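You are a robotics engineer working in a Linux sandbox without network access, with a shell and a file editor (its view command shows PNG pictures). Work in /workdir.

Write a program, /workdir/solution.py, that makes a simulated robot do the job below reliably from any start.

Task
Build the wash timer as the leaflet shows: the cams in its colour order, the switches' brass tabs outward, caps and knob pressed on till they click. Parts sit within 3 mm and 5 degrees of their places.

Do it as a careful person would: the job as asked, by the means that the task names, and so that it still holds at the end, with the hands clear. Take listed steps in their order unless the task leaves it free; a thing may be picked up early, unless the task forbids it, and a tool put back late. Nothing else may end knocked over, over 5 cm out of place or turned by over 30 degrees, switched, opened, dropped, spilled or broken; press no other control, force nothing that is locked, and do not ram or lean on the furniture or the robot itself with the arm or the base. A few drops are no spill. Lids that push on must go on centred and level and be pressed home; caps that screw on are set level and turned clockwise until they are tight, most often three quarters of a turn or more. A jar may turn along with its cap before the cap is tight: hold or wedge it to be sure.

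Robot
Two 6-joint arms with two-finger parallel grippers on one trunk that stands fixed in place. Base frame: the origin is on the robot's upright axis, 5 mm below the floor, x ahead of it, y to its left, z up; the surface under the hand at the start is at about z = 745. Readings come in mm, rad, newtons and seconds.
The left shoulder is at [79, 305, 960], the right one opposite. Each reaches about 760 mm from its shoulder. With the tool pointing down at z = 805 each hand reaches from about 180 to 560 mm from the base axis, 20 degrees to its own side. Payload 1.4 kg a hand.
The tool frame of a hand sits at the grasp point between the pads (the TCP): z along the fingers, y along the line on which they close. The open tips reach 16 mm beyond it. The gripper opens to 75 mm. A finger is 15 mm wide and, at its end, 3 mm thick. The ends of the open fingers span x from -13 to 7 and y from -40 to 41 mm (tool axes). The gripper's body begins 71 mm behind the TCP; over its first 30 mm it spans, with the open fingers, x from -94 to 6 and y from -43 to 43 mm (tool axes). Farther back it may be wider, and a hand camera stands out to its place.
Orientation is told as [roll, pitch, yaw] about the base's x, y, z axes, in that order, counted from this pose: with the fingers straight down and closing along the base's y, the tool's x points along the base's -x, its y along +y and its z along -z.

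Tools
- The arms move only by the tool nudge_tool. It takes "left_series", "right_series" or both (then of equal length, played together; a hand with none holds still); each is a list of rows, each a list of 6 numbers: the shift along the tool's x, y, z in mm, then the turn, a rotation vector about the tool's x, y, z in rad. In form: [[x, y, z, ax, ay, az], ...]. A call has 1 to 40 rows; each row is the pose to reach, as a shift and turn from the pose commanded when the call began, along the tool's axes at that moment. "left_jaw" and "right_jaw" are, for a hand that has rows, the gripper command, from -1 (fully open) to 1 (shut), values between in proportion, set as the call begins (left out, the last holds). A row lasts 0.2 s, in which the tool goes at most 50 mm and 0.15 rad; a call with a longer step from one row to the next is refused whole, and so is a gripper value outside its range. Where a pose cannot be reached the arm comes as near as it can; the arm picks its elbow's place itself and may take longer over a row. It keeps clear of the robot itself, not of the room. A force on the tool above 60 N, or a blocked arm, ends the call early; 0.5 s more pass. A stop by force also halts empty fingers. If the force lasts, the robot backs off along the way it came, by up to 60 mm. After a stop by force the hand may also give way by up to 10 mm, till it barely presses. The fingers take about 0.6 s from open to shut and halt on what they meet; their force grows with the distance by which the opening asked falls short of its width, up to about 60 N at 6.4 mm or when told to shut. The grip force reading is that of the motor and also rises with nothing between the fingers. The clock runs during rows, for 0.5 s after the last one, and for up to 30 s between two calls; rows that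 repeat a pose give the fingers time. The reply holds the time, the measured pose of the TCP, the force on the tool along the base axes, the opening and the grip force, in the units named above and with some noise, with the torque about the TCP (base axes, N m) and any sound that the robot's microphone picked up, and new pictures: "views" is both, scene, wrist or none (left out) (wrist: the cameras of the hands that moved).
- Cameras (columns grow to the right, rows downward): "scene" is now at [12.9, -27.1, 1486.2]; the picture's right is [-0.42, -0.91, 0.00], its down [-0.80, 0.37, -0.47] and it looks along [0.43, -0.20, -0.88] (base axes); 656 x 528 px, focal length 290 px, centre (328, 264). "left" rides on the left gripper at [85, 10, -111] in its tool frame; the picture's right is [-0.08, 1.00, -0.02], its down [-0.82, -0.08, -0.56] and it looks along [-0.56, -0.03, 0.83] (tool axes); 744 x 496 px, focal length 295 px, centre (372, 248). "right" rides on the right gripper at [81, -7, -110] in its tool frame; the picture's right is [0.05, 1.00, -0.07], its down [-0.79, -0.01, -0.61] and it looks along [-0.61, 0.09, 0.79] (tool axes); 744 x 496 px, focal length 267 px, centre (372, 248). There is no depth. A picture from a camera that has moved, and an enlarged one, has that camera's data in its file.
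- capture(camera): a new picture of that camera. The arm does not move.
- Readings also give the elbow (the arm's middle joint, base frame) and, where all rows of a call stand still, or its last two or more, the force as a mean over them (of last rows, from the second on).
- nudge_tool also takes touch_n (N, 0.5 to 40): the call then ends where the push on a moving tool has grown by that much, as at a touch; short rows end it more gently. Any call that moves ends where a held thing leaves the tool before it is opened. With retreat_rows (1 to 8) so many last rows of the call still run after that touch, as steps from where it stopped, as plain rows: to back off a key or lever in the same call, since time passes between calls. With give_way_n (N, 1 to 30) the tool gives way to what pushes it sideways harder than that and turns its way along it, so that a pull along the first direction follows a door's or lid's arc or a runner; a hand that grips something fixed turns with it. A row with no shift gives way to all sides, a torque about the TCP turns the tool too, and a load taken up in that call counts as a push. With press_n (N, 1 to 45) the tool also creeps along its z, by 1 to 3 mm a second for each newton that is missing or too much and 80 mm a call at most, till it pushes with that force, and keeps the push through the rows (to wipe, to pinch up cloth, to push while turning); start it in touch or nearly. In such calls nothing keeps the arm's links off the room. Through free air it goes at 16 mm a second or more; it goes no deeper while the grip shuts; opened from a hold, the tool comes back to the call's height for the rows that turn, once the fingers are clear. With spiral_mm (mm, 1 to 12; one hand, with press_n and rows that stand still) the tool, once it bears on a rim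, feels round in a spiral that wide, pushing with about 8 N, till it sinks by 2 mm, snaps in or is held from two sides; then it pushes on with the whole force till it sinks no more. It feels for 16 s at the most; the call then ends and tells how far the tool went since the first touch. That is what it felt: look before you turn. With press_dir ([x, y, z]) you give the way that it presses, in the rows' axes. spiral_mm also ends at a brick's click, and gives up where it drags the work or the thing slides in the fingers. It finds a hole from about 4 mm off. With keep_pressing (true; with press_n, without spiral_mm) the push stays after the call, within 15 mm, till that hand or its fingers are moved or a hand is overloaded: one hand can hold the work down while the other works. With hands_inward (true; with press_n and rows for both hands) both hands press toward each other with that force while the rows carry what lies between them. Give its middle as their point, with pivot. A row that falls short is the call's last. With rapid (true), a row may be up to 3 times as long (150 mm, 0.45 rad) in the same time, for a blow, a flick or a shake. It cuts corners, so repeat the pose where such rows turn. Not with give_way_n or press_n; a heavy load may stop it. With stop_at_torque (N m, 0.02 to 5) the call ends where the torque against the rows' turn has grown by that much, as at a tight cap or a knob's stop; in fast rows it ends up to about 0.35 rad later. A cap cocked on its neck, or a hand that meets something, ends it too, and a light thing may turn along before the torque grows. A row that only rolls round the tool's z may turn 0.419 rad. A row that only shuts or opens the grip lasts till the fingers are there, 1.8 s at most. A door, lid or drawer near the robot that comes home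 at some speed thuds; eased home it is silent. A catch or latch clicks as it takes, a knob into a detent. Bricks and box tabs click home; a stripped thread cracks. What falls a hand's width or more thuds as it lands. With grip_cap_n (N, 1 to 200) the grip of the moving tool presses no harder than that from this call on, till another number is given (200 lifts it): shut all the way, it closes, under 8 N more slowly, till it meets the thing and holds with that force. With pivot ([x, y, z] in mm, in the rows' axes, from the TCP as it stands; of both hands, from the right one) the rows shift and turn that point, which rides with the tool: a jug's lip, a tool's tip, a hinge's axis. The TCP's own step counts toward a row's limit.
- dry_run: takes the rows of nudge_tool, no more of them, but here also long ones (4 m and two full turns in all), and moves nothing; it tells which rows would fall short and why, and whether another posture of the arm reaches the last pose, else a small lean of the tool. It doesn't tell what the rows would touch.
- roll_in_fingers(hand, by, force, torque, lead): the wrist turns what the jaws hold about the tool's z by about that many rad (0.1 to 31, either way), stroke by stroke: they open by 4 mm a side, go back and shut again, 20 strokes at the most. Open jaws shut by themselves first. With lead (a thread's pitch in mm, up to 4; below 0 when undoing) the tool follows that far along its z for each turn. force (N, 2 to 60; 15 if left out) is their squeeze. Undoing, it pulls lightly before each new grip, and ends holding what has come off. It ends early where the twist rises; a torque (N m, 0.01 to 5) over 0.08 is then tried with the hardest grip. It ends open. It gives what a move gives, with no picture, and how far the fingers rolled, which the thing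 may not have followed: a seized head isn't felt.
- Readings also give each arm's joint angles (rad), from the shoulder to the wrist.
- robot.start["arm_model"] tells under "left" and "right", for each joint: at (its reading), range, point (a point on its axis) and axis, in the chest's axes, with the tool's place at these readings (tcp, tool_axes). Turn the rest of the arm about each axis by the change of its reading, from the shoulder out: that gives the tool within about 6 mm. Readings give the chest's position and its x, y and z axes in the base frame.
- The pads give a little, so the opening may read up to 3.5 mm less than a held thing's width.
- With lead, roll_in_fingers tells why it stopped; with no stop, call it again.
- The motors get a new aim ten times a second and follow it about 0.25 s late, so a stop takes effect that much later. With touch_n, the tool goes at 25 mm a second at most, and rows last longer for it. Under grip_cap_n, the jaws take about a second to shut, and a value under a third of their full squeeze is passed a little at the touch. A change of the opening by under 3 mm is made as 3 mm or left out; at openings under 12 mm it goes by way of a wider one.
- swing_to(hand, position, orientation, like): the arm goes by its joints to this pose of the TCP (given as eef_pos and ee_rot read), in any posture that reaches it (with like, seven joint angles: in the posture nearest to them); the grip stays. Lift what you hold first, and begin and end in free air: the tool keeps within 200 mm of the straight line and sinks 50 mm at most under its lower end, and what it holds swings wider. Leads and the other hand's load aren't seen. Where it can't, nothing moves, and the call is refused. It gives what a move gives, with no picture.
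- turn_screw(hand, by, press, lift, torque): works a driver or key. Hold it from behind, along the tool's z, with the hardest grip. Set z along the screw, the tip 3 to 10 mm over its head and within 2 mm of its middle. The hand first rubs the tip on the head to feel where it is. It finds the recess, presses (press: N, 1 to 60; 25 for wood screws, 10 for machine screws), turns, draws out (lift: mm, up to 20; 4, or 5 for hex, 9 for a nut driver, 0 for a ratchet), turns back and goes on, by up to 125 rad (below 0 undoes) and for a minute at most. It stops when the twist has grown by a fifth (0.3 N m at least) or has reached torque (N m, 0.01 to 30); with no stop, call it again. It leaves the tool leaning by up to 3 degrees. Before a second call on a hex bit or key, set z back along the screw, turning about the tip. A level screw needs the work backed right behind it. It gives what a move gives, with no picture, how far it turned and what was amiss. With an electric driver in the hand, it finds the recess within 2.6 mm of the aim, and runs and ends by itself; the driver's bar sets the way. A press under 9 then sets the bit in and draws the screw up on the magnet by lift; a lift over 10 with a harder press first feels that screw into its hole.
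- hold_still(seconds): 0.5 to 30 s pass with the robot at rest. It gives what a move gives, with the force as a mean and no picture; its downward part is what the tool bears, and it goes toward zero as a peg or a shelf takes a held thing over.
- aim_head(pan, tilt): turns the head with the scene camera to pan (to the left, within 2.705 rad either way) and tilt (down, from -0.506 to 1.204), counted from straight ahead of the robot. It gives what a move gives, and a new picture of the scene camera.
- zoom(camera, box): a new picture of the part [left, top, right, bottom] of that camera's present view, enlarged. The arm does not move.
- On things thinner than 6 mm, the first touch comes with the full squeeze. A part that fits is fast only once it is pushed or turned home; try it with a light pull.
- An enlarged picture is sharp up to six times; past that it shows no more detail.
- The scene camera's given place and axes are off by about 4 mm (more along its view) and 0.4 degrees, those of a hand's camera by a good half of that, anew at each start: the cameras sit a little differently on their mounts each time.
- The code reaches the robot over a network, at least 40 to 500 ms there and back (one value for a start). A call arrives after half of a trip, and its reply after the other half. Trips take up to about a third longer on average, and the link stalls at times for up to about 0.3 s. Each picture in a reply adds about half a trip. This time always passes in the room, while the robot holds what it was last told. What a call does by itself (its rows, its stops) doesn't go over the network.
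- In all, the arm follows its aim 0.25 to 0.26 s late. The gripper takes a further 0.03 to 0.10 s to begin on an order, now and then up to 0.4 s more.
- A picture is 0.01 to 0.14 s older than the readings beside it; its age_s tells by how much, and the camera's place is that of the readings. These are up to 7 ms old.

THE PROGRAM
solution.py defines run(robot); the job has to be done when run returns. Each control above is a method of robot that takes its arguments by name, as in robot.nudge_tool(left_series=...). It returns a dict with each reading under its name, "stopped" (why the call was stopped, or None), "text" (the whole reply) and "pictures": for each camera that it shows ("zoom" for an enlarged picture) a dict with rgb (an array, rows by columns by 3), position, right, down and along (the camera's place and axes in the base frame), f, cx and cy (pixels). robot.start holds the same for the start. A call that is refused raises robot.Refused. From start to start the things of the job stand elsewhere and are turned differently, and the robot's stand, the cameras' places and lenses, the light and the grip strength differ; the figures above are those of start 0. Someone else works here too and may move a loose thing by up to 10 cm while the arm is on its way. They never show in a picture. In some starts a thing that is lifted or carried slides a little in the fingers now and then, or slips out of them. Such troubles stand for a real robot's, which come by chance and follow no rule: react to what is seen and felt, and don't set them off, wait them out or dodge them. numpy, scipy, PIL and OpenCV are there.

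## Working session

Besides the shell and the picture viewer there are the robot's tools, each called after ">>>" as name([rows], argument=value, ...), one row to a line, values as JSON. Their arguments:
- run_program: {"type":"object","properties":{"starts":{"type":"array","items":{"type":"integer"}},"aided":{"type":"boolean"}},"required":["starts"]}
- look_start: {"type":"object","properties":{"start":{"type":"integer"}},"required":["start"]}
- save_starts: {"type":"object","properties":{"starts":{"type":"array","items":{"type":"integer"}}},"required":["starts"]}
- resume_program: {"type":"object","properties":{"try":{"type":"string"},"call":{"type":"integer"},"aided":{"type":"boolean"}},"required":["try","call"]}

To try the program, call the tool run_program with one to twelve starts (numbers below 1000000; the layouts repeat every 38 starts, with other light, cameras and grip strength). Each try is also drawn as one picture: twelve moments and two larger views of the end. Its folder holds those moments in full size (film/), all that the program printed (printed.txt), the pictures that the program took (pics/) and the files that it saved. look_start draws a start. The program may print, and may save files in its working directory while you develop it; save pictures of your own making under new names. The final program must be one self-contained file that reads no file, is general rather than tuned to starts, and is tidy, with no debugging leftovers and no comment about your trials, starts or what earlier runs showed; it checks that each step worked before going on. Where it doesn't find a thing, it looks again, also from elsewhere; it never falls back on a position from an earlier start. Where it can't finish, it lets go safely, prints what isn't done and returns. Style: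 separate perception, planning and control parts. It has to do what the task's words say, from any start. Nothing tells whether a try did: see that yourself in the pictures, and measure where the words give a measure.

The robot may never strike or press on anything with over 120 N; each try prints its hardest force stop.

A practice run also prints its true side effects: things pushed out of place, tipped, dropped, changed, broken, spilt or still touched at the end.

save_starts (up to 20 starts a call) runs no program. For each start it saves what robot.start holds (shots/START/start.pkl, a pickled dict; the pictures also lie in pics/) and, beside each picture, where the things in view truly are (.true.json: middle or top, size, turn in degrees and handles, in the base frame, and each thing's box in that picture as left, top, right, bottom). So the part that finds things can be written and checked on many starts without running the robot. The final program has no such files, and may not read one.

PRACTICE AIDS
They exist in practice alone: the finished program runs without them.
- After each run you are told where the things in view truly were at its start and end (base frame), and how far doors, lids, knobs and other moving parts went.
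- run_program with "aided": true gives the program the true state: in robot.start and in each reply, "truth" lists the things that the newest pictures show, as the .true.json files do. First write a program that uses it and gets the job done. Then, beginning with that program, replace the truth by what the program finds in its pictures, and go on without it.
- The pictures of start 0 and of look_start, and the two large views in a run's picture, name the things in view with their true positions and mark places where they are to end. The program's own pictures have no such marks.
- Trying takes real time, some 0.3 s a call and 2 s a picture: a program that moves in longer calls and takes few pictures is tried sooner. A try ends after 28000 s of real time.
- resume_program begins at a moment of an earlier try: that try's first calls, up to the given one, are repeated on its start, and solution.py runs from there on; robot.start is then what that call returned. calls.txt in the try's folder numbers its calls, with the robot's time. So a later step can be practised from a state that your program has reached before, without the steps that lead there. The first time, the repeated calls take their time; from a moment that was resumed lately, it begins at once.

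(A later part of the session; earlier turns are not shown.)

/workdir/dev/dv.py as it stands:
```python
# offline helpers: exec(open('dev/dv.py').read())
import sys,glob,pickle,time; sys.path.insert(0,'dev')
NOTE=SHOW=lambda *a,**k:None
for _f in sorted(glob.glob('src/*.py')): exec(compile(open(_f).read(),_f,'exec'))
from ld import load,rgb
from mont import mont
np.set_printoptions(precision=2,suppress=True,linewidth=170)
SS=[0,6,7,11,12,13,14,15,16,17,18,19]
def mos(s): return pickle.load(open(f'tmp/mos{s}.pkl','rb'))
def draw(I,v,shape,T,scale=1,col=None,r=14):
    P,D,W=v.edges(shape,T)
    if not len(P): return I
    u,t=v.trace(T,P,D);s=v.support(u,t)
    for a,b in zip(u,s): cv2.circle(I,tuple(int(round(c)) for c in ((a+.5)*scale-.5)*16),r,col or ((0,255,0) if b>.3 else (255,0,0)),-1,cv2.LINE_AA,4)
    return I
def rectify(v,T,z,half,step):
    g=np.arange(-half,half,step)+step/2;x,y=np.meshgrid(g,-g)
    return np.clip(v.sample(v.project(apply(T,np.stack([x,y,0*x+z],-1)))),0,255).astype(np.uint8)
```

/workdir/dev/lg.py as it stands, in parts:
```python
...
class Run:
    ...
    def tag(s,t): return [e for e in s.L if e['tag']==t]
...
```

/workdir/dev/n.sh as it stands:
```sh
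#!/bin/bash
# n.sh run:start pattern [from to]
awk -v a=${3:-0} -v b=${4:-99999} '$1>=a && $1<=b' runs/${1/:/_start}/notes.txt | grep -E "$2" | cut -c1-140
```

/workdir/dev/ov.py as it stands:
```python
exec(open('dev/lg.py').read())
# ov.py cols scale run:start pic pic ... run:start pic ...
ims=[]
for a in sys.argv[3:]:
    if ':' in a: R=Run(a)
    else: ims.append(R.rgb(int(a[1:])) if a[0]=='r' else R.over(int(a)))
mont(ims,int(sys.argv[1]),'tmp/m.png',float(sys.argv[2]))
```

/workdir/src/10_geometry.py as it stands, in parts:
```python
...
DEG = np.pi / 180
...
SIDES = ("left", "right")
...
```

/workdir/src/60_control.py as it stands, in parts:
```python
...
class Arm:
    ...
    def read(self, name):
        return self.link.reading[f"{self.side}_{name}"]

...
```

>>> run_program(starts=[0,13,14,19])

```text
start 0: the program ran to its end; ended at 1565 s after 1000 calls; force stops 0; side effects: none; picture: runs/013_start0/film.png
truly, at the start (base frame, mm): timer gearbox middle [458.0, -226.0, 807.0], turned 47.0 degrees; ratchet wheel middle [677.0, 88.0, 753.0], turned 178.0 degrees; red cam middle [613.0, 57.0, 753.0], turned 32.0 degrees; switch block middle [403.0, -457.0, 753.0], turned 124.0 degrees; white cam middle [446.0, 233.0, 749.0], turned 111.0 degrees; switch block middle [248.0, -575.0, 749.0], turned -176.0 degrees; blue cam middle [506.0, 147.0, 753.0], turned -30.0 degrees; switch block middle [363.0, -586.0, 753.0], turned -62.0 degrees; yellow cam middle [469.0, -23.0, 753.0], turned -53.0 degrees; switch block middle [502.0, -497.0, 753.0], turned 80.0 degrees; green cam middle [689.0, 169.0, 749.0], turned -102.0 degrees; switch block middle [303.0, -426.0, 749.0], turned 70.0 degrees; orange cam middle [398.0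, 42.0, 749.0], turned 108.0 degrees; switch block middle [436.0, -536.0, 753.0], turned 166.0 degrees; pillar middle [493.0, -420.0, 778.0], turned -87.0 degrees; pillar middle [461.0, -432.0, 778.0], turned 164.0 degrees
truly, at the end (base frame, mm): timer gearbox middle [457.0, -226.0, 807.0], turned 47.0 degrees; ratchet wheel middle [457.0, -226.0, 787.0], turned 47.0 degrees; red cam middle [458.0, -226.0, 795.0], turned 47.0 degrees; white cam middle [457.0, -226.0, 803.0], turned 47.0 degrees; blue cam middle [458.0, -226.0, 811.0], turned 47.0 degrees; yellow cam middle [457.0, -227.0, 819.0], turned 47.0 degrees; green cam middle [457.0, -226.0, 827.0], turned 48.0 degrees; orange cam middle [457.0, -226.0, 835.0], turned 47.0 degrees; switch block middle [491.0, -190.0, 835.0], turned 48.0 degrees; pillar middle [397.0, -291.0, 812.0], turned -40.0 degrees; pillar middle [518.0, -162.0, 812.0], turned -177.0 degrees; bridge plate middle [458.0, -227.0, 845.0], turned 47.0 degrees; programme dial middle [458.0, -226.0, 853.0], turned 47.0 degrees; retaining cap middle [398.0, -291.0, 856.0], turned 67.0 degrees; retaining cap middle [517.0, -162.0, 856.0], turned -179.0 degrees; timer knob middle [457.0, -226.0, 866.0], turned 48.0 degrees
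724 trouble what=the right arm stopped short: stopped in row 4 (right hand): the held thing left the tool; the
724 trouble what=(freeing) the bridge has slipped out
871 trouble what=something holds the right arm up
945 trouble what=something holds the right arm up
The wash timer is built.
calls [1000, 408] wall 2341 cpu 117 sim 1564.5

start 13: the program ran to its end; ended at 1634 s after 830 calls; force stops 0; side effects: none; picture: runs/013_start13/film.png
truly, at the start (base frame, mm): timer gearbox middle [377.0, -135.0, 795.0], turned 175.0 degrees; ratchet wheel middle [414.0, 159.0, 741.0], turned 52.0 degrees; red cam middle [554.0, 112.0, 741.0], turned 35.0 degrees; switch block middle [508.0, -535.0, 741.0], turned 177.0 degrees; white cam middle [365.0, 52.0, 741.0], turned 114.0 degrees; switch block middle [400.0, -385.0, 741.0], turned -19.0 degrees; blue cam middle [313.0, 86.0, 737.0], turned -91.0 degrees; switch block middle [302.0, -449.0, 737.0], turned -78.0 degrees; yellow cam middle [449.0, 58.0, 741.0], turned -23.0 degrees; switch block middle [458.0, -376.0, 741.0], turned 93.0 degrees; green cam middle [487.0, 302.0, 737.0], turned 61.0 degrees; switch block middle [374.0, -521.0, 741.0], turned -17.0 degrees; orange cam middle [566.0, 218.0, 741.0], turned -136.0 degrees; switch block middle [293.0, -529.0, 737.0], turned -33.0 degrees; pillar middle [514.0, -371.0, 766.0], turned 78.0 degrees; pillar middle [477.0, -314.0, 766.0], turned 3.0 degrees
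truly, at the end (base frame, mm): timer gearbox middle [377.0, -135.0, 795.0], turned 175.0 degrees; ratchet wheel middle [377.0, -135.0, 775.0], turned 174.0 degrees; red cam middle [377.0, -135.0, 783.0], turned 175.0 degrees; switch block middle [328.0, -130.0, 815.0], turned 175.0 degrees; white cam middle [377.0, -135.0, 791.0], turned 175.0 degrees; switch block middle [327.0, -131.0, 799.0], turned 175.0 degrees; blue cam middle [377.0, -135.0, 799.0], turned 175.0 degrees; yellow cam middle [377.0, -136.0, 807.0], turned 174.0 degrees; switch block middle [328.0, -130.0, 783.0], turned 175.0 degrees; green cam middle [377.0, -135.0, 815.0], turned 175.0 degrees; switch block middle [327.0, -131.0, 823.0], turned 175.0 degrees; orange cam middle [377.0, -136.0, 823.0], turned 175.0 degrees; pillar middle [289.0, -127.0, 800.0], turned 158.0 degrees; pillar middle [464.0, -144.0, 800.0], turned -29.0 degrees; bridge plate middle [378.0, -135.0, 833.0], turned -5.0 degrees; programme dial middle [377.0, -136.0, 841.0], turned 174.0 degrees
The wash timer is built.
calls [830, 333] wall 2459 cpu 96 sim 1633.9

start 14: the program ran to its end; ended at 1571 s after 976 calls; force stops 0; side effects: timer tray b was pushed out of place; picture: runs/013_start14/film.png
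truly, at the start (base frame, mm): timer gearbox middle [488.0, -28.0, 804.0], turned -150.0 degrees; ratchet wheel middle [505.0, 367.0, 750.0], turned -30.0 degrees; red cam middle [538.0, 187.0, 750.0], turned -44.0 degrees; switch block middle [553.0, -257.0, 750.0], turned 114.0 degrees; white cam middle [347.0, 224.0, 746.0], turned -53.0 degrees; switch block middle [581.0, -306.0, 750.0], turned 114.0 degrees; blue cam middle [529.0, 453.0, 746.0], turned 163.0 degrees; switch block middle [475.0, -397.0, 746.0], turned -110.0 degrees; yellow cam middle [452.0, 163.0, 750.0], turned 53.0 degrees; switch block middle [574.0, -377.0, 750.0], turned 36.0 degrees; green cam middle [316.0, 297.0, 746.0], turned 138.0 degrees; switch block middle [661.0, -297.0, 750.0], turned -155.0 degrees; orange cam middle [370.0, 409.0, 746.0], turned -117.0 degrees; switch block middle [451.0, -275.0, 746.0], turned -33.0 degrees; pillar middle [638.0, -206.0, 775.0], turned -124.0 degrees; pillar middle [579.0, -177.0, 775.0], turned 41.0 degrees
truly, at the end (base frame, mm): timer gearbox middle [488.0, -29.0, 804.0], turned -150.0 degrees; ratchet wheel middle [488.0, -29.0, 784.0], turned -150.0 degrees; red cam middle [488.0, -29.0, 792.0], turned -150.0 degrees; switch block middle [445.0, -53.0, 792.0], turned -150.0 degrees; white cam middle [488.0, -29.0, 800.0], turned -150.0 degrees; switch block middle [445.0, -54.0, 808.0], turned -152.0 degrees; blue cam middle [488.0, -29.0, 808.0], turned -150.0 degrees; switch block middle [445.0, -54.0, 800.0], turned -150.0 degrees; yellow cam middle [488.0, -29.0, 816.0], turned -150.0 degrees; switch block middle [444.0, -54.0, 824.0], turned -151.0 degrees; green cam middle [488.0, -28.0, 824.0], turned -149.0 degrees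; switch block middle [445.0, -54.0, 832.0], turned -150.0 degrees; orange cam middle [488.0, -28.0, 832.0], turned -149.0 degrees; switch block middle [445.0, -54.0, 816.0], turned -151.0 degrees; pillar middle [564.0, 16.0, 809.0], turned -169.0 degrees; pillar middle [412.0, -73.0, 809.0], turned 68.0 degrees
476 trouble what=something holds the left arm up
822 trouble what=the cap is not where it was
The wash timer is built.
calls [976, 398] wall 2519 cpu 121 sim 1571.3

start 19: the program ran to its end; ended at 1681 s after 936 calls; force stops 0; side effects: none; picture: runs/013_start19/film.png
truly, at the start (base frame, mm): timer gearbox middle [424.0, -240.0, 807.0], turned 14.0 degrees; ratchet wheel middle [516.0, 22.0, 753.0], turned 76.0 degrees; red cam middle [506.0, 95.0, 753.0], turned -68.0 degrees; switch block middle [228.0, -622.0, 749.0], turned -145.0 degrees; white cam middle [524.0, 177.0, 749.0], turned -117.0 degrees; switch block middle [339.0, -544.0, 753.0], turned -103.0 degrees; blue cam middle [348.0, 122.0, 749.0], turned -173.0 degrees; switch block middle [309.0, -628.0, 753.0], turned -175.0 degrees; yellow cam middle [435.0, -51.0, 753.0], turned 68.0 degrees; switch block middle [234.0, -522.0, 749.0], turned -42.0 degrees; green cam middle [598.0, 61.0, 753.0], turned 154.0 degrees; switch block middle [408.0, -503.0, 753.0], turned -118.0 degrees; orange cam middle [592.0, -10.0, 753.0], turned 109.0 degrees; switch block middle [396.0, -610.0, 753.0], turned -55.0 degrees; pillar middle [453.0, -437.0, 778.0], turned 158.0 degrees; pillar middle [419.0, -429.0, 778.0], turned 39.0 degrees
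truly, at the end (base frame, mm): timer gearbox middle [424.0, -240.0, 807.0], turned 14.0 degrees; ratchet wheel middle [424.0, -240.0, 787.0], turned 14.0 degrees; red cam middle [423.0, -240.0, 795.0], turned 14.0 degrees; blue cam middle [424.0, -240.0, 811.0], turned 14.0 degrees; switch block middle [472.0, -228.0, 835.0], turned 14.0 degrees; yellow cam middle [423.0, -240.0, 819.0], turned 14.0 degrees; switch block middle [472.0, -228.0, 827.0], turned 15.0 degrees; green cam middle [423.0, -240.0, 827.0], turned 14.0 degrees; orange cam middle [424.0, -240.0, 835.0], turned 15.0 degrees; pillar middle [338.0, -261.0, 812.0], turned 94.0 degrees; bridge plate middle [424.0, -240.0, 845.0], turned -166.0 degrees; programme dial middle [424.0, -240.0, 853.0], turned 14.0 degrees; retaining cap middle [338.0, -261.0, 856.0], turned 177.0 degrees; timer knob middle [424.0, -240.0, 866.0], turned 35.0 degrees; switch tray middle [425.0, -540.0, 755.0], turned -96.0 degrees
282 trouble what=the white cam is not where it was
The wash timer is built.
calls [936, 389] wall 2874 cpu 109 sim 1680.4
```

```bash
cd /workdir && for s in 0 13 14 19; do echo == $s; dev/n.sh 013:$s 'trouble|move |survey|TEXT|free' | cut -c1-120; done
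```

```text
== 0
17 survey g=0.92 n=20 of=20 low=[(np.float64(0.69), 'ratchet wheel'), (np.float64(0.88), 'blue cam')]
63 move kind=ratchet wheel side=left cost=3.88 tilt=42.00 stop=True
65 move kind=ratchet wheel side=left cost=3.88 tilt=42.00 stop=True
82   (free pic 43 score 0.00)
88 move kind=ratchet wheel side=right cost=0.27 tilt=10.00 stop=False
112 move kind=switch side=right cost=0.02 tilt=10.00 stop=False
145 move kind=red cam side=left cost=3.00 tilt=32.00 stop=True
161   (free pic 72 score 0.00)
167 move kind=red cam side=right cost=0.15 tilt=10.00 stop=False
198 move kind=switch side=right cost=0.02 tilt=10.00 stop=False
230 move kind=white cam side=left cost=2.06 tilt=10.00 stop=True
243   (free pic 104 score 0.00)
249 move kind=white cam side=right cost=0.02 tilt=10.00 stop=False
276 move kind=switch side=right cost=0.11 tilt=10.00 stop=False
322 move kind=blue cam side=left cost=2.06 tilt=10.00 stop=True
337   (free pic 141 score 0.00)
343 move kind=blue cam side=right cost=0.02 tilt=10.00 stop=False
371 move kind=switch side=right cost=2.06 tilt=10.00 stop=True
385   (free pic 158 score 0.00)
389 move kind=switch side=right cost=0.02 tilt=10.00 stop=False
420 move kind=yellow cam side=right cost=0.02 tilt=10.00 stop=False
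452 move kind=switch side=right cost=2.06 tilt=10.00 stop=True
466   (free pic 190 score 0.00)
470 move kind=switch side=right cost=0.02 tilt=10.00 stop=False
503 move kind=green cam side=left cost=0.40 drag=[0.00 0.00 8.00]
517 move kind=green cam side=left cost=2.06 tilt=10.00 stop=True
532   (free pic 212 score 0.00)
538 move kind=green cam side=right cost=0.02 tilt=10.00 stop=False
568 move kind=switch side=right cost=2.06 tilt=10.00 stop=True
582   (free pic 230 score 0.00)
586 move kind=switch side=right cost=0.02 tilt=10.00 stop=False
624 move kind=orange cam side=right cost=0.02 tilt=10.00 stop=False
654 move kind=pillar side=right cost=0.14 tilt=10.00 stop=False
681 move kind=pillar side=right cost=0.02 tilt=10.00 stop=False
710 move kind=bridge side=right cost=3.43 tilt=32.00 stop=True
724 TEXT stopped in row 4 (right hand): the held thing left the tool; the commanded pose is now the measured one
724 trouble what=the right arm stopped short: stopped in row 4 (right hand): the held thing left the tool; the commanded
724 trouble what=(freeing) the bridge has slipped out
740 survey g=0.90 n=5 of=5 low=[(np.float64(0.81), 'cap'), (np.float64(0.94), 'knob')]
740 move kind=bridge side=right cost=2.72 tilt=-12.00 stop=True
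756   (free pic 305 score 0.00)
760 move kind=bridge side=right cost=0.02 tilt=10.00 stop=False
786 move kind=cap side=right cost=0.02 tilt=10.00 stop=False
822 TEXT heard: snap
827 move kind=cap side=right cost=1.23 tilt=10.00 stop=False
862 TEXT heard: snap
867 move kind=dial side=right cost=3.26 tilt=26.00 stop=True
871 trouble what=something holds the right arm up
886 survey g=0.81 n=2 of=2 low=[(np.float64(0.93), 'knob'), (np.float64(0.96), 'dial')]
886 move kind=dial side=left cost=3.32 tilt=37.00 stop=True
900   (free pic 366 score 0.00)
906 move kind=dial side=right cost=0.02 tilt=10.00 stop=False
934 move kind=knob side=right cost=0.04 tilt=10.00 stop=False
945 trouble what=something holds the right arm up
948   (free pic 383 score 0.00)
967 survey g=0.79 n=1 of=1 low=[(np.float64(0.91), 'knob')]
967 move kind=knob side=right cost=0.02 tilt=10.00 stop=False
992 TEXT heard: snap
== 13
17 survey g=0.91 n=20 of=20 low=[(np.float64(0.79), 'ratchet wheel'), (np.float64(0.91), 'knob')]
63 move kind=ratchet wheel side=left cost=2.30 tilt=10.00 stop=True
75   (free pic 42 score 0.00)
81 move kind=ratchet wheel side=right cost=0.27 tilt=10.00 stop=False
107 move kind=switch side=right cost=0.02 tilt=10.00 stop=False
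134 move kind=red cam side=left cost=2.30 tilt=0.00 stop=True
147   (free pic 70 score 0.00)
153 move kind=red cam side=right cost=0.15 tilt=10.00 stop=False
179 move kind=switch side=right cost=2.06 tilt=10.00 stop=True
194   (free pic 86 score 0.00)
198 move kind=switch side=right cost=0.02 tilt=10.00 stop=False
228 move kind=white cam side=right cost=0.04 tilt=10.00 stop=False
255 move kind=switch side=right cost=2.06 tilt=10.00 stop=True
270   (free pic 116 score 0.00)
274 move kind=switch side=right cost=0.02 tilt=10.00 stop=False
307 move kind=blue cam side=right cost=0.42 tilt=0.00 stop=False
335 move kind=switch side=right cost=2.07 tilt=0.00 stop=True
349   (free pic 147 score 8.00)
353 move kind=switch side=right cost=0.02 tilt=10.00 stop=False
383 move kind=yellow cam side=right cost=0.12 tilt=0.00 stop=False
410 move kind=switch side=right cost=0.00 drag=[0.00 -13.0 8.00]
422 move kind=switch side=right cost=0.02 tilt=10.00 stop=False
453 move kind=green cam side=left cost=2.06 tilt=10.00 stop=True
467   (free pic 192 score 0.00)
473 move kind=green cam side=right cost=0.02 tilt=10.00 stop=False
506 move kind=switch side=right cost=0.00 drag=[0.00 13.0 8.00]
518 move kind=switch side=right cost=2.06 tilt=10.00 stop=True
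531   (free pic 215 score 0.00)
535 move kind=switch side=right cost=0.02 tilt=10.00 stop=False
567 move kind=orange cam side=left cost=1.36 tilt=18.00 stop=False
599 move kind=pillar side=right cost=0.12 tilt=10.00 stop=False
625 move kind=pillar side=right cost=0.02 tilt=10.00 stop=False
656 move kind=bridge side=right cost=0.39 tilt=0.00 stop=False
683 move kind=cap side=right cost=0.02 tilt=10.00 stop=False
713 TEXT heard: snap
718 move kind=cap side=right cost=0.02 tilt=10.00 stop=False
743 TEXT heard: snap
750 move kind=dial side=left cost=2.06 tilt=10.00 stop=True
763   (free pic 308 score 0.00)
769 move kind=dial side=right cost=0.02 tilt=10.00 stop=False
793 move kind=knob side=right cost=0.02 tilt=10.00 stop=False
822 TEXT heard: snap
== 14
17 survey g=0.95 n=20 of=20 low=[(np.float64(0.71), 'ratchet wheel'), (np.float64(0.91), 'orange cam')]
63 move kind=ratchet wheel side=left cost=3.46 tilt=10.00 stop=True
65 move kind=ratchet wheel side=left cost=3.46 tilt=10.00 stop=True
78   (free pic 43 score 0.00)
84 move kind=ratchet wheel side=right cost=1.34 tilt=18.00 stop=False
117 move kind=switch side=right cost=0.02 tilt=10.00 stop=False
149 move kind=red cam side=left cost=3.18 tilt=18.00 stop=False
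184 move kind=switch side=right cost=0.02 tilt=10.00 stop=False
220 move kind=white cam side=left cost=1.53 tilt=18.00 stop=False
251 move kind=switch side=right cost=0.22 tilt=10.00 stop=False
290 move kind=blue cam side=left cost=1.52 tilt=18.00 stop=False
317 move kind=switch side=right cost=2.06 tilt=10.00 stop=True
330   (free pic 147 score 0.00)
334 move kind=switch side=right cost=0.02 tilt=10.00 stop=False
362 move kind=yellow cam side=left cost=3.21 tilt=10.00 stop=True
375   (free pic 163 score 0.00)
381 move kind=yellow cam side=right cost=1.10 tilt=18.00 stop=False
411 move kind=switch side=right cost=2.08 tilt=10.00 stop=True
424   (free pic 182 score 0.00)
428 move kind=switch side=right cost=0.02 tilt=10.00 stop=False
465 move kind=green cam side=left cost=1.70 tilt=18.00 stop=False
476 trouble what=something holds the left arm up
479   (free pic 202 score 0.00)
498 survey g=0.92 n=10 of=10 low=[(np.float64(0.91), 'orange cam'), (np.float64(0.92), 'switch')]
498 move kind=green cam side=right cost=1.10 tilt=18.00 stop=False
524 move kind=switch side=right cost=2.93 tilt=32.00 stop=True
537   (free pic 231 score 0.00)
541 move kind=switch side=right cost=0.02 tilt=10.00 stop=False
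579 move kind=orange cam side=left cost=3.01 tilt=-12.00 stop=False
608 move kind=pillar side=right cost=1.10 tilt=18.00 stop=False
634 move kind=pillar side=right cost=10.74 tilt=26.00 stop=True
647   (free pic 276 score 0.00)
653 move kind=pillar side=left cost=7.76 tilt=32.00 stop=False
684 move kind=bridge side=right cost=0.93 drag=[0.00 0.00 8.00]
698 move kind=bridge side=right cost=0.40 drag=[88.0 0.00 8.00]
713 move kind=cap side=right cost=3.22 tilt=32.00 stop=True
726   (free pic 300 score 0.00)
730 move kind=bridge side=right cost=0.40 drag=[88.0 0.00 8.00]
742 move kind=bridge side=right cost=4.03 tilt=32.00 stop=True
755   (free pic 308 score 0.00)
759 move kind=bridge side=right cost=1.10 tilt=18.00 stop=False
791 move kind=cap side=right cost=0.02 tilt=10.00 stop=False
813 TEXT heard: snap
819 move kind=cap side=right cost=6.64 tilt=10.00 stop=True
822 trouble what=the cap is not where it was
837 survey g=0.86 n=3 of=3 low=[(np.float64(0.88), 'cap'), (np.float64(0.96), 'dial')]
837 move kind=cap side=right cost=9.74 tilt=26.00 stop=True
850   (free pic 351 score 0.00)
856 move kind=cap side=left cost=4.39 tilt=26.00 stop=False
885 TEXT heard: snap
891 move kind=dial side=left cost=3.21 tilt=10.00 stop=True
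905   (free pic 371 score 0.00)
911 move kind=dial side=right cost=1.10 tilt=18.00 stop=False
941 move kind=knob side=right cost=1.10 tilt=18.00 stop=False
968 TEXT heard: snap
== 19
17 survey g=0.95 n=20 of=20 low=[(np.float64(0.72), 'ratchet wheel'), (np.float64(0.91), 'switch')]
63 move kind=ratchet wheel side=left cost=2.39 tilt=0.00 stop=True
76   (free pic 42 score 0.00)
82 move kind=ratchet wheel side=right cost=0.27 tilt=10.00 stop=False
109 move kind=switch side=right cost=0.02 tilt=10.00 stop=False
198 move kind=red cam side=left cost=2.18 tilt=10.00 stop=True
210   (free pic 100 score 0.00)
216 move kind=red cam side=right cost=0.15 tilt=10.00 stop=False
249 move kind=switch side=right cost=0.02 tilt=10.00 stop=False
278 move kind=white cam side=left cost=2.06 tilt=10.00 stop=True
282 trouble what=the white cam is not where it was
297 survey g=0.93 n=16 of=16 low=[(np.float64(0.92), 'switch'), (np.float64(0.93), 'switch')]
297 move kind=white cam side=left cost=2.11 tilt=0.00 stop=True
310   (free pic 145 score 0.00)
316 move kind=white cam side=right cost=0.02 tilt=10.00 stop=False
345 move kind=switch side=right cost=0.02 tilt=10.00 stop=False
381 move kind=blue cam side=right cost=0.07 tilt=10.00 stop=False
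407 move kind=switch side=right cost=0.02 tilt=10.00 stop=False
435 move kind=yellow cam side=right cost=0.02 tilt=10.00 stop=False
467 move kind=switch side=right cost=3.11 tilt=-24.00 stop=True
481   (free pic 216 score 13.00)
485 move kind=switch side=right cost=0.02 tilt=10.00 stop=False
534 move kind=green cam side=left cost=2.55 tilt=26.00 stop=True
548   (free pic 242 score 0.00)
554 move kind=green cam side=right cost=0.02 tilt=10.00 stop=False
581 move kind=switch side=right cost=0.00 drag=[0.00 -13.0 8.00]
594 move kind=switch side=right cost=2.06 tilt=10.00 stop=True
608   (free pic 262 score 0.00)
612 move kind=switch side=right cost=0.02 tilt=10.00 stop=False
649 move kind=orange cam side=left cost=2.89 tilt=32.00 stop=True
662   (free pic 283 score 0.00)
668 move kind=orange cam side=right cost=0.02 tilt=10.00 stop=False
694 move kind=pillar side=right cost=0.13 tilt=10.00 stop=False
721 move kind=pillar side=right cost=0.02 tilt=10.00 stop=False
749 move kind=bridge side=right cost=0.00 drag=[0.00 0.00 8.00]
762 move kind=bridge side=right cost=0.35 tilt=10.00 stop=False
797 move kind=cap side=right cost=0.02 tilt=10.00 stop=False
831 TEXT heard: snap
836 move kind=cap side=right cost=0.02 tilt=10.00 stop=False
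870 TEXT heard: snap
875 move kind=dial side=right cost=0.02 tilt=10.00 stop=False
901 move kind=knob side=right cost=0.02 tilt=10.00 stop=False
929 TEXT heard: snap
```

View /workdir/runs/013_start14/film.png

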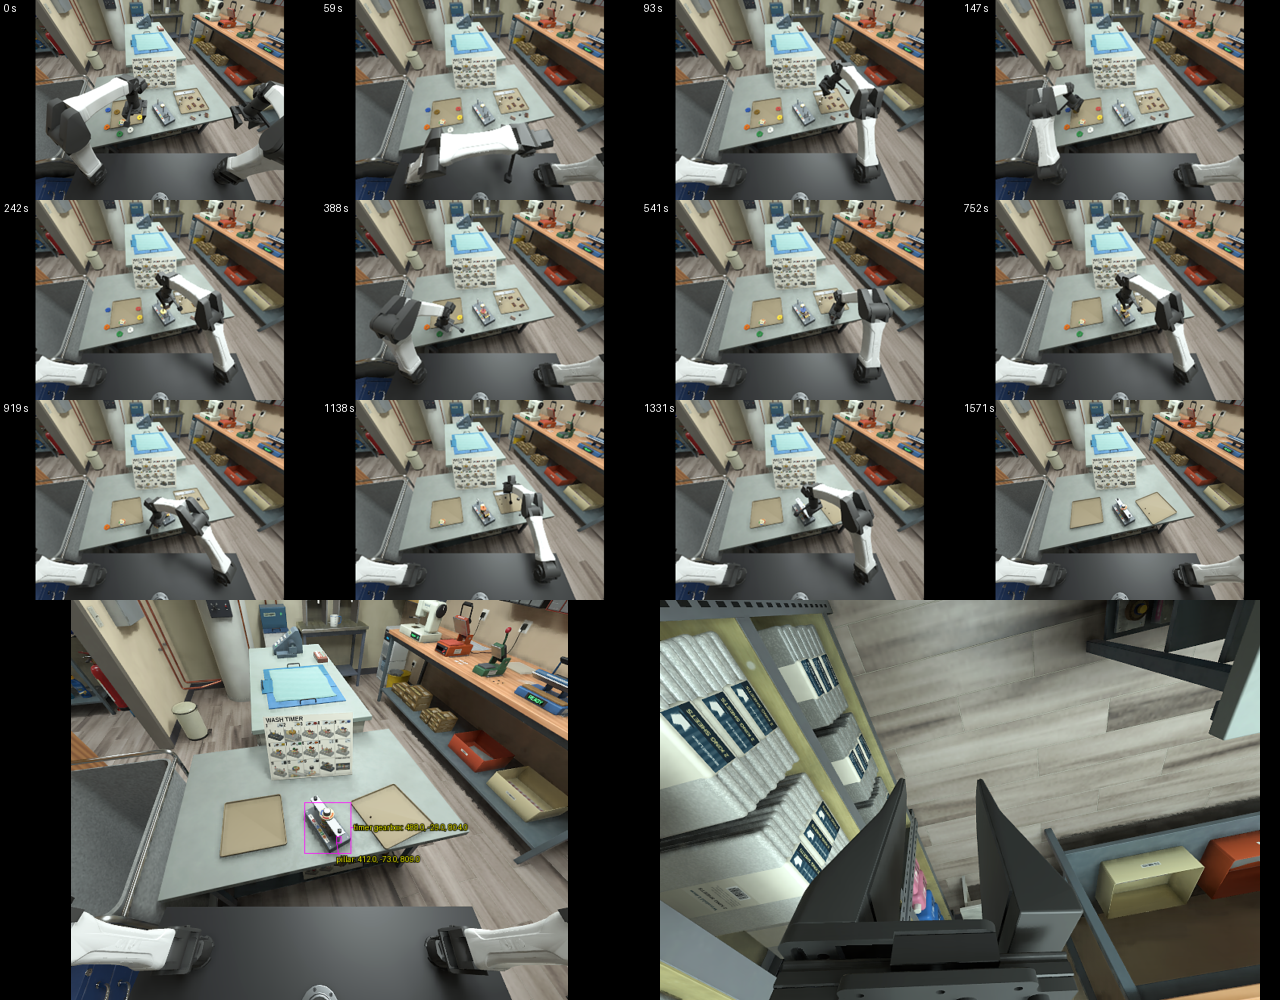

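```bash
cd /workdir && dev/n.sh 013:14 '.' 684 760 && python3 dev/ov.py 3 0.6 013:14 289 290 291 292 293 294 301 302 303
```

```text
684 move kind=bridge side=right cost=0.93 drag=[0.00 0.00 8.00]
686   (lying pic 290 score 0.95)
688   (lying pic 291 score 0.92)
694 pressed miss=[0.76 1.77 -4.24 0.02 -0.38 0.13]
698   (lying pic 292 score 0.95)
698 trail way=[-30.0 0.00 0.00] d=[2.26 -0.64 1.08 -0.10 0.14 -0.06]
698 move kind=bridge side=right cost=0.40 drag=[88.0 0.00 8.00]
701   (lying pic 293 score 0.91)
703   (lying pic 294 score 0.92)
709 pressed miss=[1.46 -0.19 -4.56 -0.03 -0.33 0.14]
713   (lying pic 295 score 0.92)
713 trail way=[7.76 -29.0 0.00] d=[-4.43 0.70 0.77 -0.17 0.08 -2.15]
713 move kind=cap side=right cost=3.22 tilt=32.00 stop=True
716   (lying pic 296 score 0.99)
716 seen d=[-2.89 0.85 -1.02 -0.26 -0.04 0.30]
718   (lying pic 297 score 0.93)
718 seen2 d=[0.30 -0.15 -0.35 -0.04 -0.07 0.08] miss=[0.92 -0.33 0.03 -0.11 -0.09 -0.02]
719 down miss=[0.40 1.10 1.77 0.03 -0.13 -0.01]
722   (held pic 298 score 0.81)
722 taken w=14.60 d=[-0.48 -0.01 -2.02 -0.01 -0.35 0.37]
725   (held pic 299 score 0.80)
726   (free pic 300 score 0.00)
728 set d=[4.90 4.27 1.09 0.99 -1.17 0.05]
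730 move kind=bridge side=right cost=0.40 drag=[88.0 0.00 8.00]
733   (lying pic 301 score 0.94)
735   (lying pic 302 score 0.94)
738 pressed miss=[0.66 -1.21 -4.23 0.04 -0.46 -0.24]
742   (lying pic 303 score 0.96)
742 trail way=[-106.3 -28.5 0.00] d=[-15.8 -12.2 -0.33 -0.34 0.33 -11.5]
742 move kind=bridge side=right cost=4.03 tilt=32.00 stop=True
745   (lying pic 304 score 0.92)
745 seen d=[-6.36 5.13 -3.25 -0.58 -0.38 0.58]
747   (lying pic 305 score 0.95)
747 seen2 d=[-0.10 1.32 1.27 0.10 0.09 -0.03] miss=[-0.55 1.07 0.63 0.31 0.22 -0.22]
748 down miss=[-0.90 1.63 -1.51 0.21 0.42 0.02]
751   (held pic 306 score 0.97)
751 taken w=33.70 d=[1.17 -0.15 0.35 0.62 0.36 -0.11]
754   (held pic 307 score 0.88)
755   (free pic 308 score 0.00)
757 set d=[0.84 1.67 1.02 0.53 -0.07 0.07]
759 move kind=bridge side=right cost=1.10 tilt=18.00 stop=False
```

```bash
cd /workdir && python3 dev/ov.py 3 0.6 013:14 290 292 293 295 296 301 303 304 307
```

```text
(no output)
```

View /workdir/tmp/m.png

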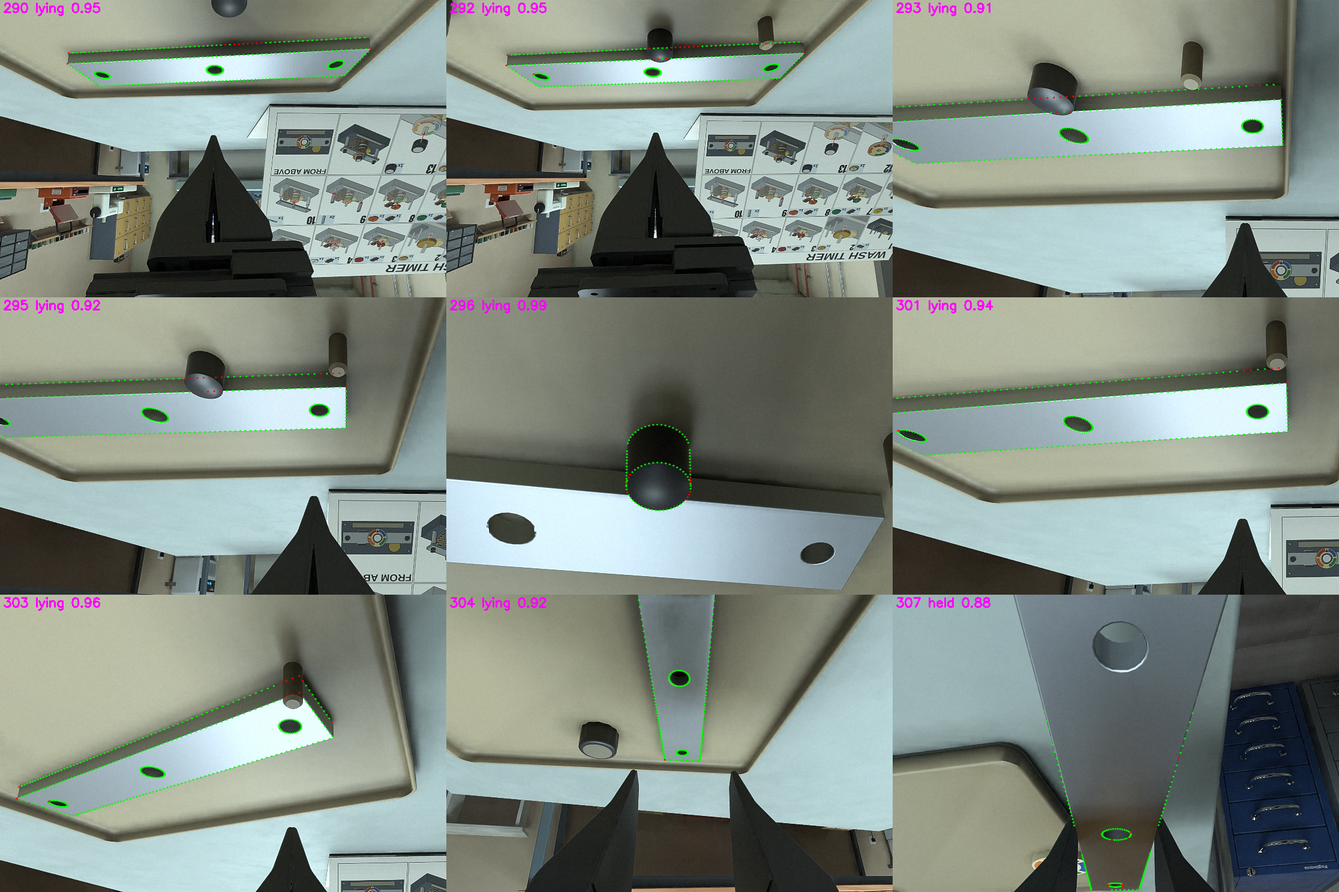

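```bash
cd /workdir && dev/n.sh 013:0 '.' 710 724; dev/n.sh 013:0 '.' 867 871;  dev/n.sh 013:0 '.' 934 948; dev/n.sh 013:14 '.' 465 479; cat > tmp/a.py <<'E'
exec(open('dev/lg.py').read())
for r,n in (('013:0',871),('013:0',945),('013:14',476)):
    R=Run(r)
    for e in R.tag('follow'):
        if n-2<=e['n']<=n: print(r,e['n'],e['side'],e['rows'],'before',e['before']/DEG,'goal',e['goal']/DEG,'miss',(e['goal']-e['after'])/DEG)
    for e in R.tag('call'):
        if n-1<=e['n']<=n+1 and 'time' in e['reply']: print(e['n'],e['name'],e['reply']['time'],[e['reply'][s+'_contact_force'] for s in SIDES])
E
python3 tmp/a.py
```

```text
710   (seated pic 284 score 0.92)
710 seated kind=pillar score=0.92 at=[-0.32 0.75 -1.45 0.13 -0.42 0.02]
710 move kind=bridge side=right cost=3.43 tilt=32.00 stop=True
713   (lying pic 285 score 0.90)
713 seen d=[2.41 -5.70 2.51 -0.93 0.21 -0.70]
715   (lying pic 286 score 0.89)
715 seen2 d=[0.45 0.35 1.28 0.30 -0.11 0.02] miss=[3.59 0.39 5.28 0.46 -0.16 0.32]
720 down miss=[-1.64 -0.61 -3.04 0.38 0.77 -0.34]
723   (held pic 287 score 0.87)
723 taken w=33.50 d=[1.80 -0.14 2.09 0.78 -0.27 -0.24]
724 TEXT stopped in row 4 (right hand): the held thing left the tool; the commanded pose is now the measured one
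724 trouble what=the right arm stopped short: stopped in row 4 (right hand): the held thing left the tool; the commanded pose is now the mea
724 trouble what=(freeing) the bridge has slipped out
867   (seated pic 347 score 1.00)
867 seated kind=cap score=1.00 at=[0.47 -0.11 -0.32 0.09 -0.02 -1.25]
867 move kind=dial side=right cost=3.26 tilt=26.00 stop=True
870   (lying pic 348 score 0.95)
870 seen d=[3.48 0.21 3.94 0.41 0.05 -0.28]
871 trouble what=something holds the right arm up
934   (seated pic 378 score 0.98)
934 seated kind=dial score=0.98 at=[0.41 -0.10 -0.34 -0.09 -0.01 -0.04]
934 move kind=knob side=right cost=0.04 tilt=10.00 stop=False
937   (lying pic 379 score 0.93)
937 seen d=[-3.32 -1.34 4.90 -0.51 0.05 -0.68]
939   (lying pic 380 score 0.94)
939 seen2 d=[-0.10 -1.07 -1.78 -0.17 0.18 -0.36] miss=[1.58 0.88 -0.76 -0.10 -0.01 -0.23]
941 down miss=[-1.50 -0.57 0.29 -0.04 0.22 -0.04]
944   (held pic 381 score 0.90)
944 taken w=28.10 d=[0.55 -0.12 -0.51 0.27 0.12 0.15]
945 trouble what=something holds the right arm up
947   (held pic 382 score 0.90)
948   (free pic 383 score 0.00)
465 move kind=green cam side=left cost=1.70 tilt=18.00 stop=False
467   (lying pic 198 score 0.98)
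467 seen d=[0.03 1.29 -0.54 0.01 0.04 0.17]
469   (lying pic 199 score 0.99)
469 seen2 d=[0.07 -0.21 0.19 -0.02 -0.07 -0.06] miss=[-1.77 0.46 -1.66 0.13 0.25 0.04]
471 down miss=[-0.35 0.36 -0.64 0.15 -0.05 0.08]
474   (held pic 200 score 0.93)
474 taken w=41.80 d=[0.71 -0.02 0.97 -0.11 0.10 0.04]
476 trouble what=something holds the left arm up
478   (held pic 201 score 0.93)
479   (free pic 202 score 0.00)
013:0 869 right 18 before [  2.68  15.26  99.17  58.67  83.11 -41.32] goal [ 22.57  69.98  27.76  74.4   65.39 -73.64] miss [-0.01 -0.53  0.49  0.85  0.06 -0.06]
013:0 871 right 7 before [ 22.58  70.51  27.27  73.55  65.33 -73.58] goal [ 22.32  75.24  27.76  68.98  65.   -73.58] miss [-0.19  1.53 -4.09  2.53  0.07  0.08]
871 nudge_tool 1367.6 [[-0.3, 1.1, 0.0], [3.0, 1.0, 2.6]]
872 nudge_tool 1370.2 [[0.6, 0.5, 0.2], [-1.1, -0.9, -3.0]]
013:0 943 right 4 before [-34.29  66.89  46.49  54.3   90.47  -1.83] goal [-34.29  65.63  43.24  58.81  90.47  -1.83] miss [ 0.17 -0.05  0.56 -0.08  0.1   0.11]
013:0 945 right 7 before [-34.45  65.68  42.68  58.89  90.37  -1.94] goal [-34.45  59.21  27.76  80.31  90.37  -1.94] miss [-0.04 -1.14  6.38 -3.41  0.3  -0.44]
945 nudge_tool 1484.9 [[1.6, -0.1, -3.0], [-2.2, 1.6, -1.2]]
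946 nudge_tool 1491.2 [[1.1, -1.0, -4.1], [1.1, 0.2, 3.2]]
013:14 475 left 8 before [ -2.37  12.4  139.34  26.47  72.1  -91.81] goal [ -2.37  -4.36 121.44  61.04  72.1  -91.81] miss [-0.36 -0.25 -0.31  0.09 -0.06 -0.21]
013:14 476 left 15 before [ -2.01  -4.1  121.75  60.96  72.15 -91.6 ] goal [39.06 60.51 26.75 73.39 97.25 21.33] miss [-0.03 -2.77  4.79 -1.21 -0.03 -0.17]
475 nudge_tool 799.3 [[-0.6, -0.4, -5.1], [0.5, -5.9, 1.7]]
476 nudge_tool 803.3 [[-2.0, 1.9, -0.6], [0.2, -6.7, 2.4]]
477 nudge_tool 809.1 [[0.2, -0.9, 3.1], [1.5, -5.6, 2.7]]
```

```bash
cd /workdir && dev/n.sh 013:19 'tap|taken|seated|lowered|held' 109 198; dev/n.sh 013:19 'tap|taken|seated|lowered|held' 485 534
```

```text
109   (seated pic 54 score 0.96)
109 seated kind=ratchet wheel score=0.96 at=[0.01 0.29 -0.36 0.14 0.05 0.22]
119   (held pic 57 score 0.98)
119 taken w=43.20 d=[1.23 0.14 -1.48 0.51 1.38 0.22]
122   (held pic 58 score 0.98)
130 tap depth=6 at=[-0.09 1.69 -0.11]
131 tap depth=10 at=[0.07 -1.40 -0.33]
132   (held pic 63 score 0.99)
133 tapped kind=switch at=[-0.91 -0.05 -1.30 0.53 -0.41 0.12] az=[-0.99 -0.00]
136 tap depth=6 at=[-1.10 -0.94 -1.27]
137 tap depth=10 at=[-0.37 -1.11 -0.82]
138   (held pic 66 score 0.96)
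139 tapped kind=switch at=[-0.34 -0.18 -1.81 0.62 -0.89 0.17] az=[-0.98 -0.00]
144 tap depth=6 at=[0.38 0.20 -0.87]
145 tap depth=10 at=[0.59 1.09 -0.96]
146   (held pic 70 score 0.99)
147 tapped kind=switch at=[-0.25 0.41 -1.70 0.73 -0.98 0.20] az=[-0.98 -0.00]
154 tap depth=6 at=[-1.01 0.79 -0.78]
155 tap depth=10 at=[0.26 0.87 -0.90]
156   (held pic 75 score 0.96)
157 tapped kind=switch at=[-0.64 0.97 -1.63 0.83 -0.96 -0.05] az=[-0.98 0.00]
162 tap depth=6 at=[-3.43 -1.61 -1.38]
163 tap depth=10 at=[-2.72 -2.25 -1.35]
164   (held pic 79 score 0.96)
165 tapped kind=switch at=[-1.97 -0.39 -1.77 0.45 -0.62 0.14] az=[-0.99 -0.00]
170 tap depth=6 at=[-1.14 -1.19 -2.33]
171 tap depth=10 at=[-1.11 -0.82 -2.12]
172   (held pic 83 score 0.95)
173 tapped kind=switch at=[-1.07 -0.69 -1.93 0.36 -0.74 0.04] az=[-0.99 -0.00]
188 tap depth=6 at=[0.36 1.42 -1.72]
189 tap depth=10 at=[0.56 1.16 -1.84]
190   (held pic 92 score 0.96)
191 tapped kind=switch at=[0.44 1.02 -2.20 0.73 -1.15 -0.10] az=[-0.98 0.00]
192 lowered at=[2.51 -0.33 -1.49 -0.11 -0.40 -0.07]
196   (seated pic 95 score 0.99)
196 seated kind=switch score=0.99 at=[-0.19 -0.33 -1.13 -0.28 -0.33 -0.18]
495   (held pic 219 score 0.96)
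495 taken w=43.20 d=[-0.42 0.07 -1.62 -0.22 1.25 -0.29]
498   (held pic 220 score 0.99)
506 tap depth=6 at=[-0.90 0.88 -0.97]
507 tap depth=10 at=[-0.63 1.07 -1.48]
508   (held pic 225 score 0.99)
509 tapped kind=switch at=[-1.07 0.17 -1.61 0.50 -0.22 0.10] az=[-0.99 0.00]
512 tap depth=6 at=[-0.85 0.99 -1.21]
513 tap depth=10 at=[-0.57 0.20 -1.42]
514   (held pic 228 score 0.99)
515 tapped kind=switch at=[-2.03 0.03 -0.72 0.58 0.24 0.21] az=[-0.99 0.00]
524 tap depth=6 at=[0.78 -0.36 -1.73]
525 tap depth=10 at=[0.74 -0.15 -7.95]
526   (held pic 234 score 0.96)
527 tapped kind=switch at=[-0.29 0.11 -7.86 0.50 0.33 -0.07] az=[-0.99 0.01]
528 lowered at=[-0.36 -2.01 0.19 -0.08 -0.10 -0.17]
532   (seated pic 237 score 0.99)
532 seated kind=switch score=0.99 at=[-0.26 -0.24 0.06 0.02 -0.11 1.39]
```

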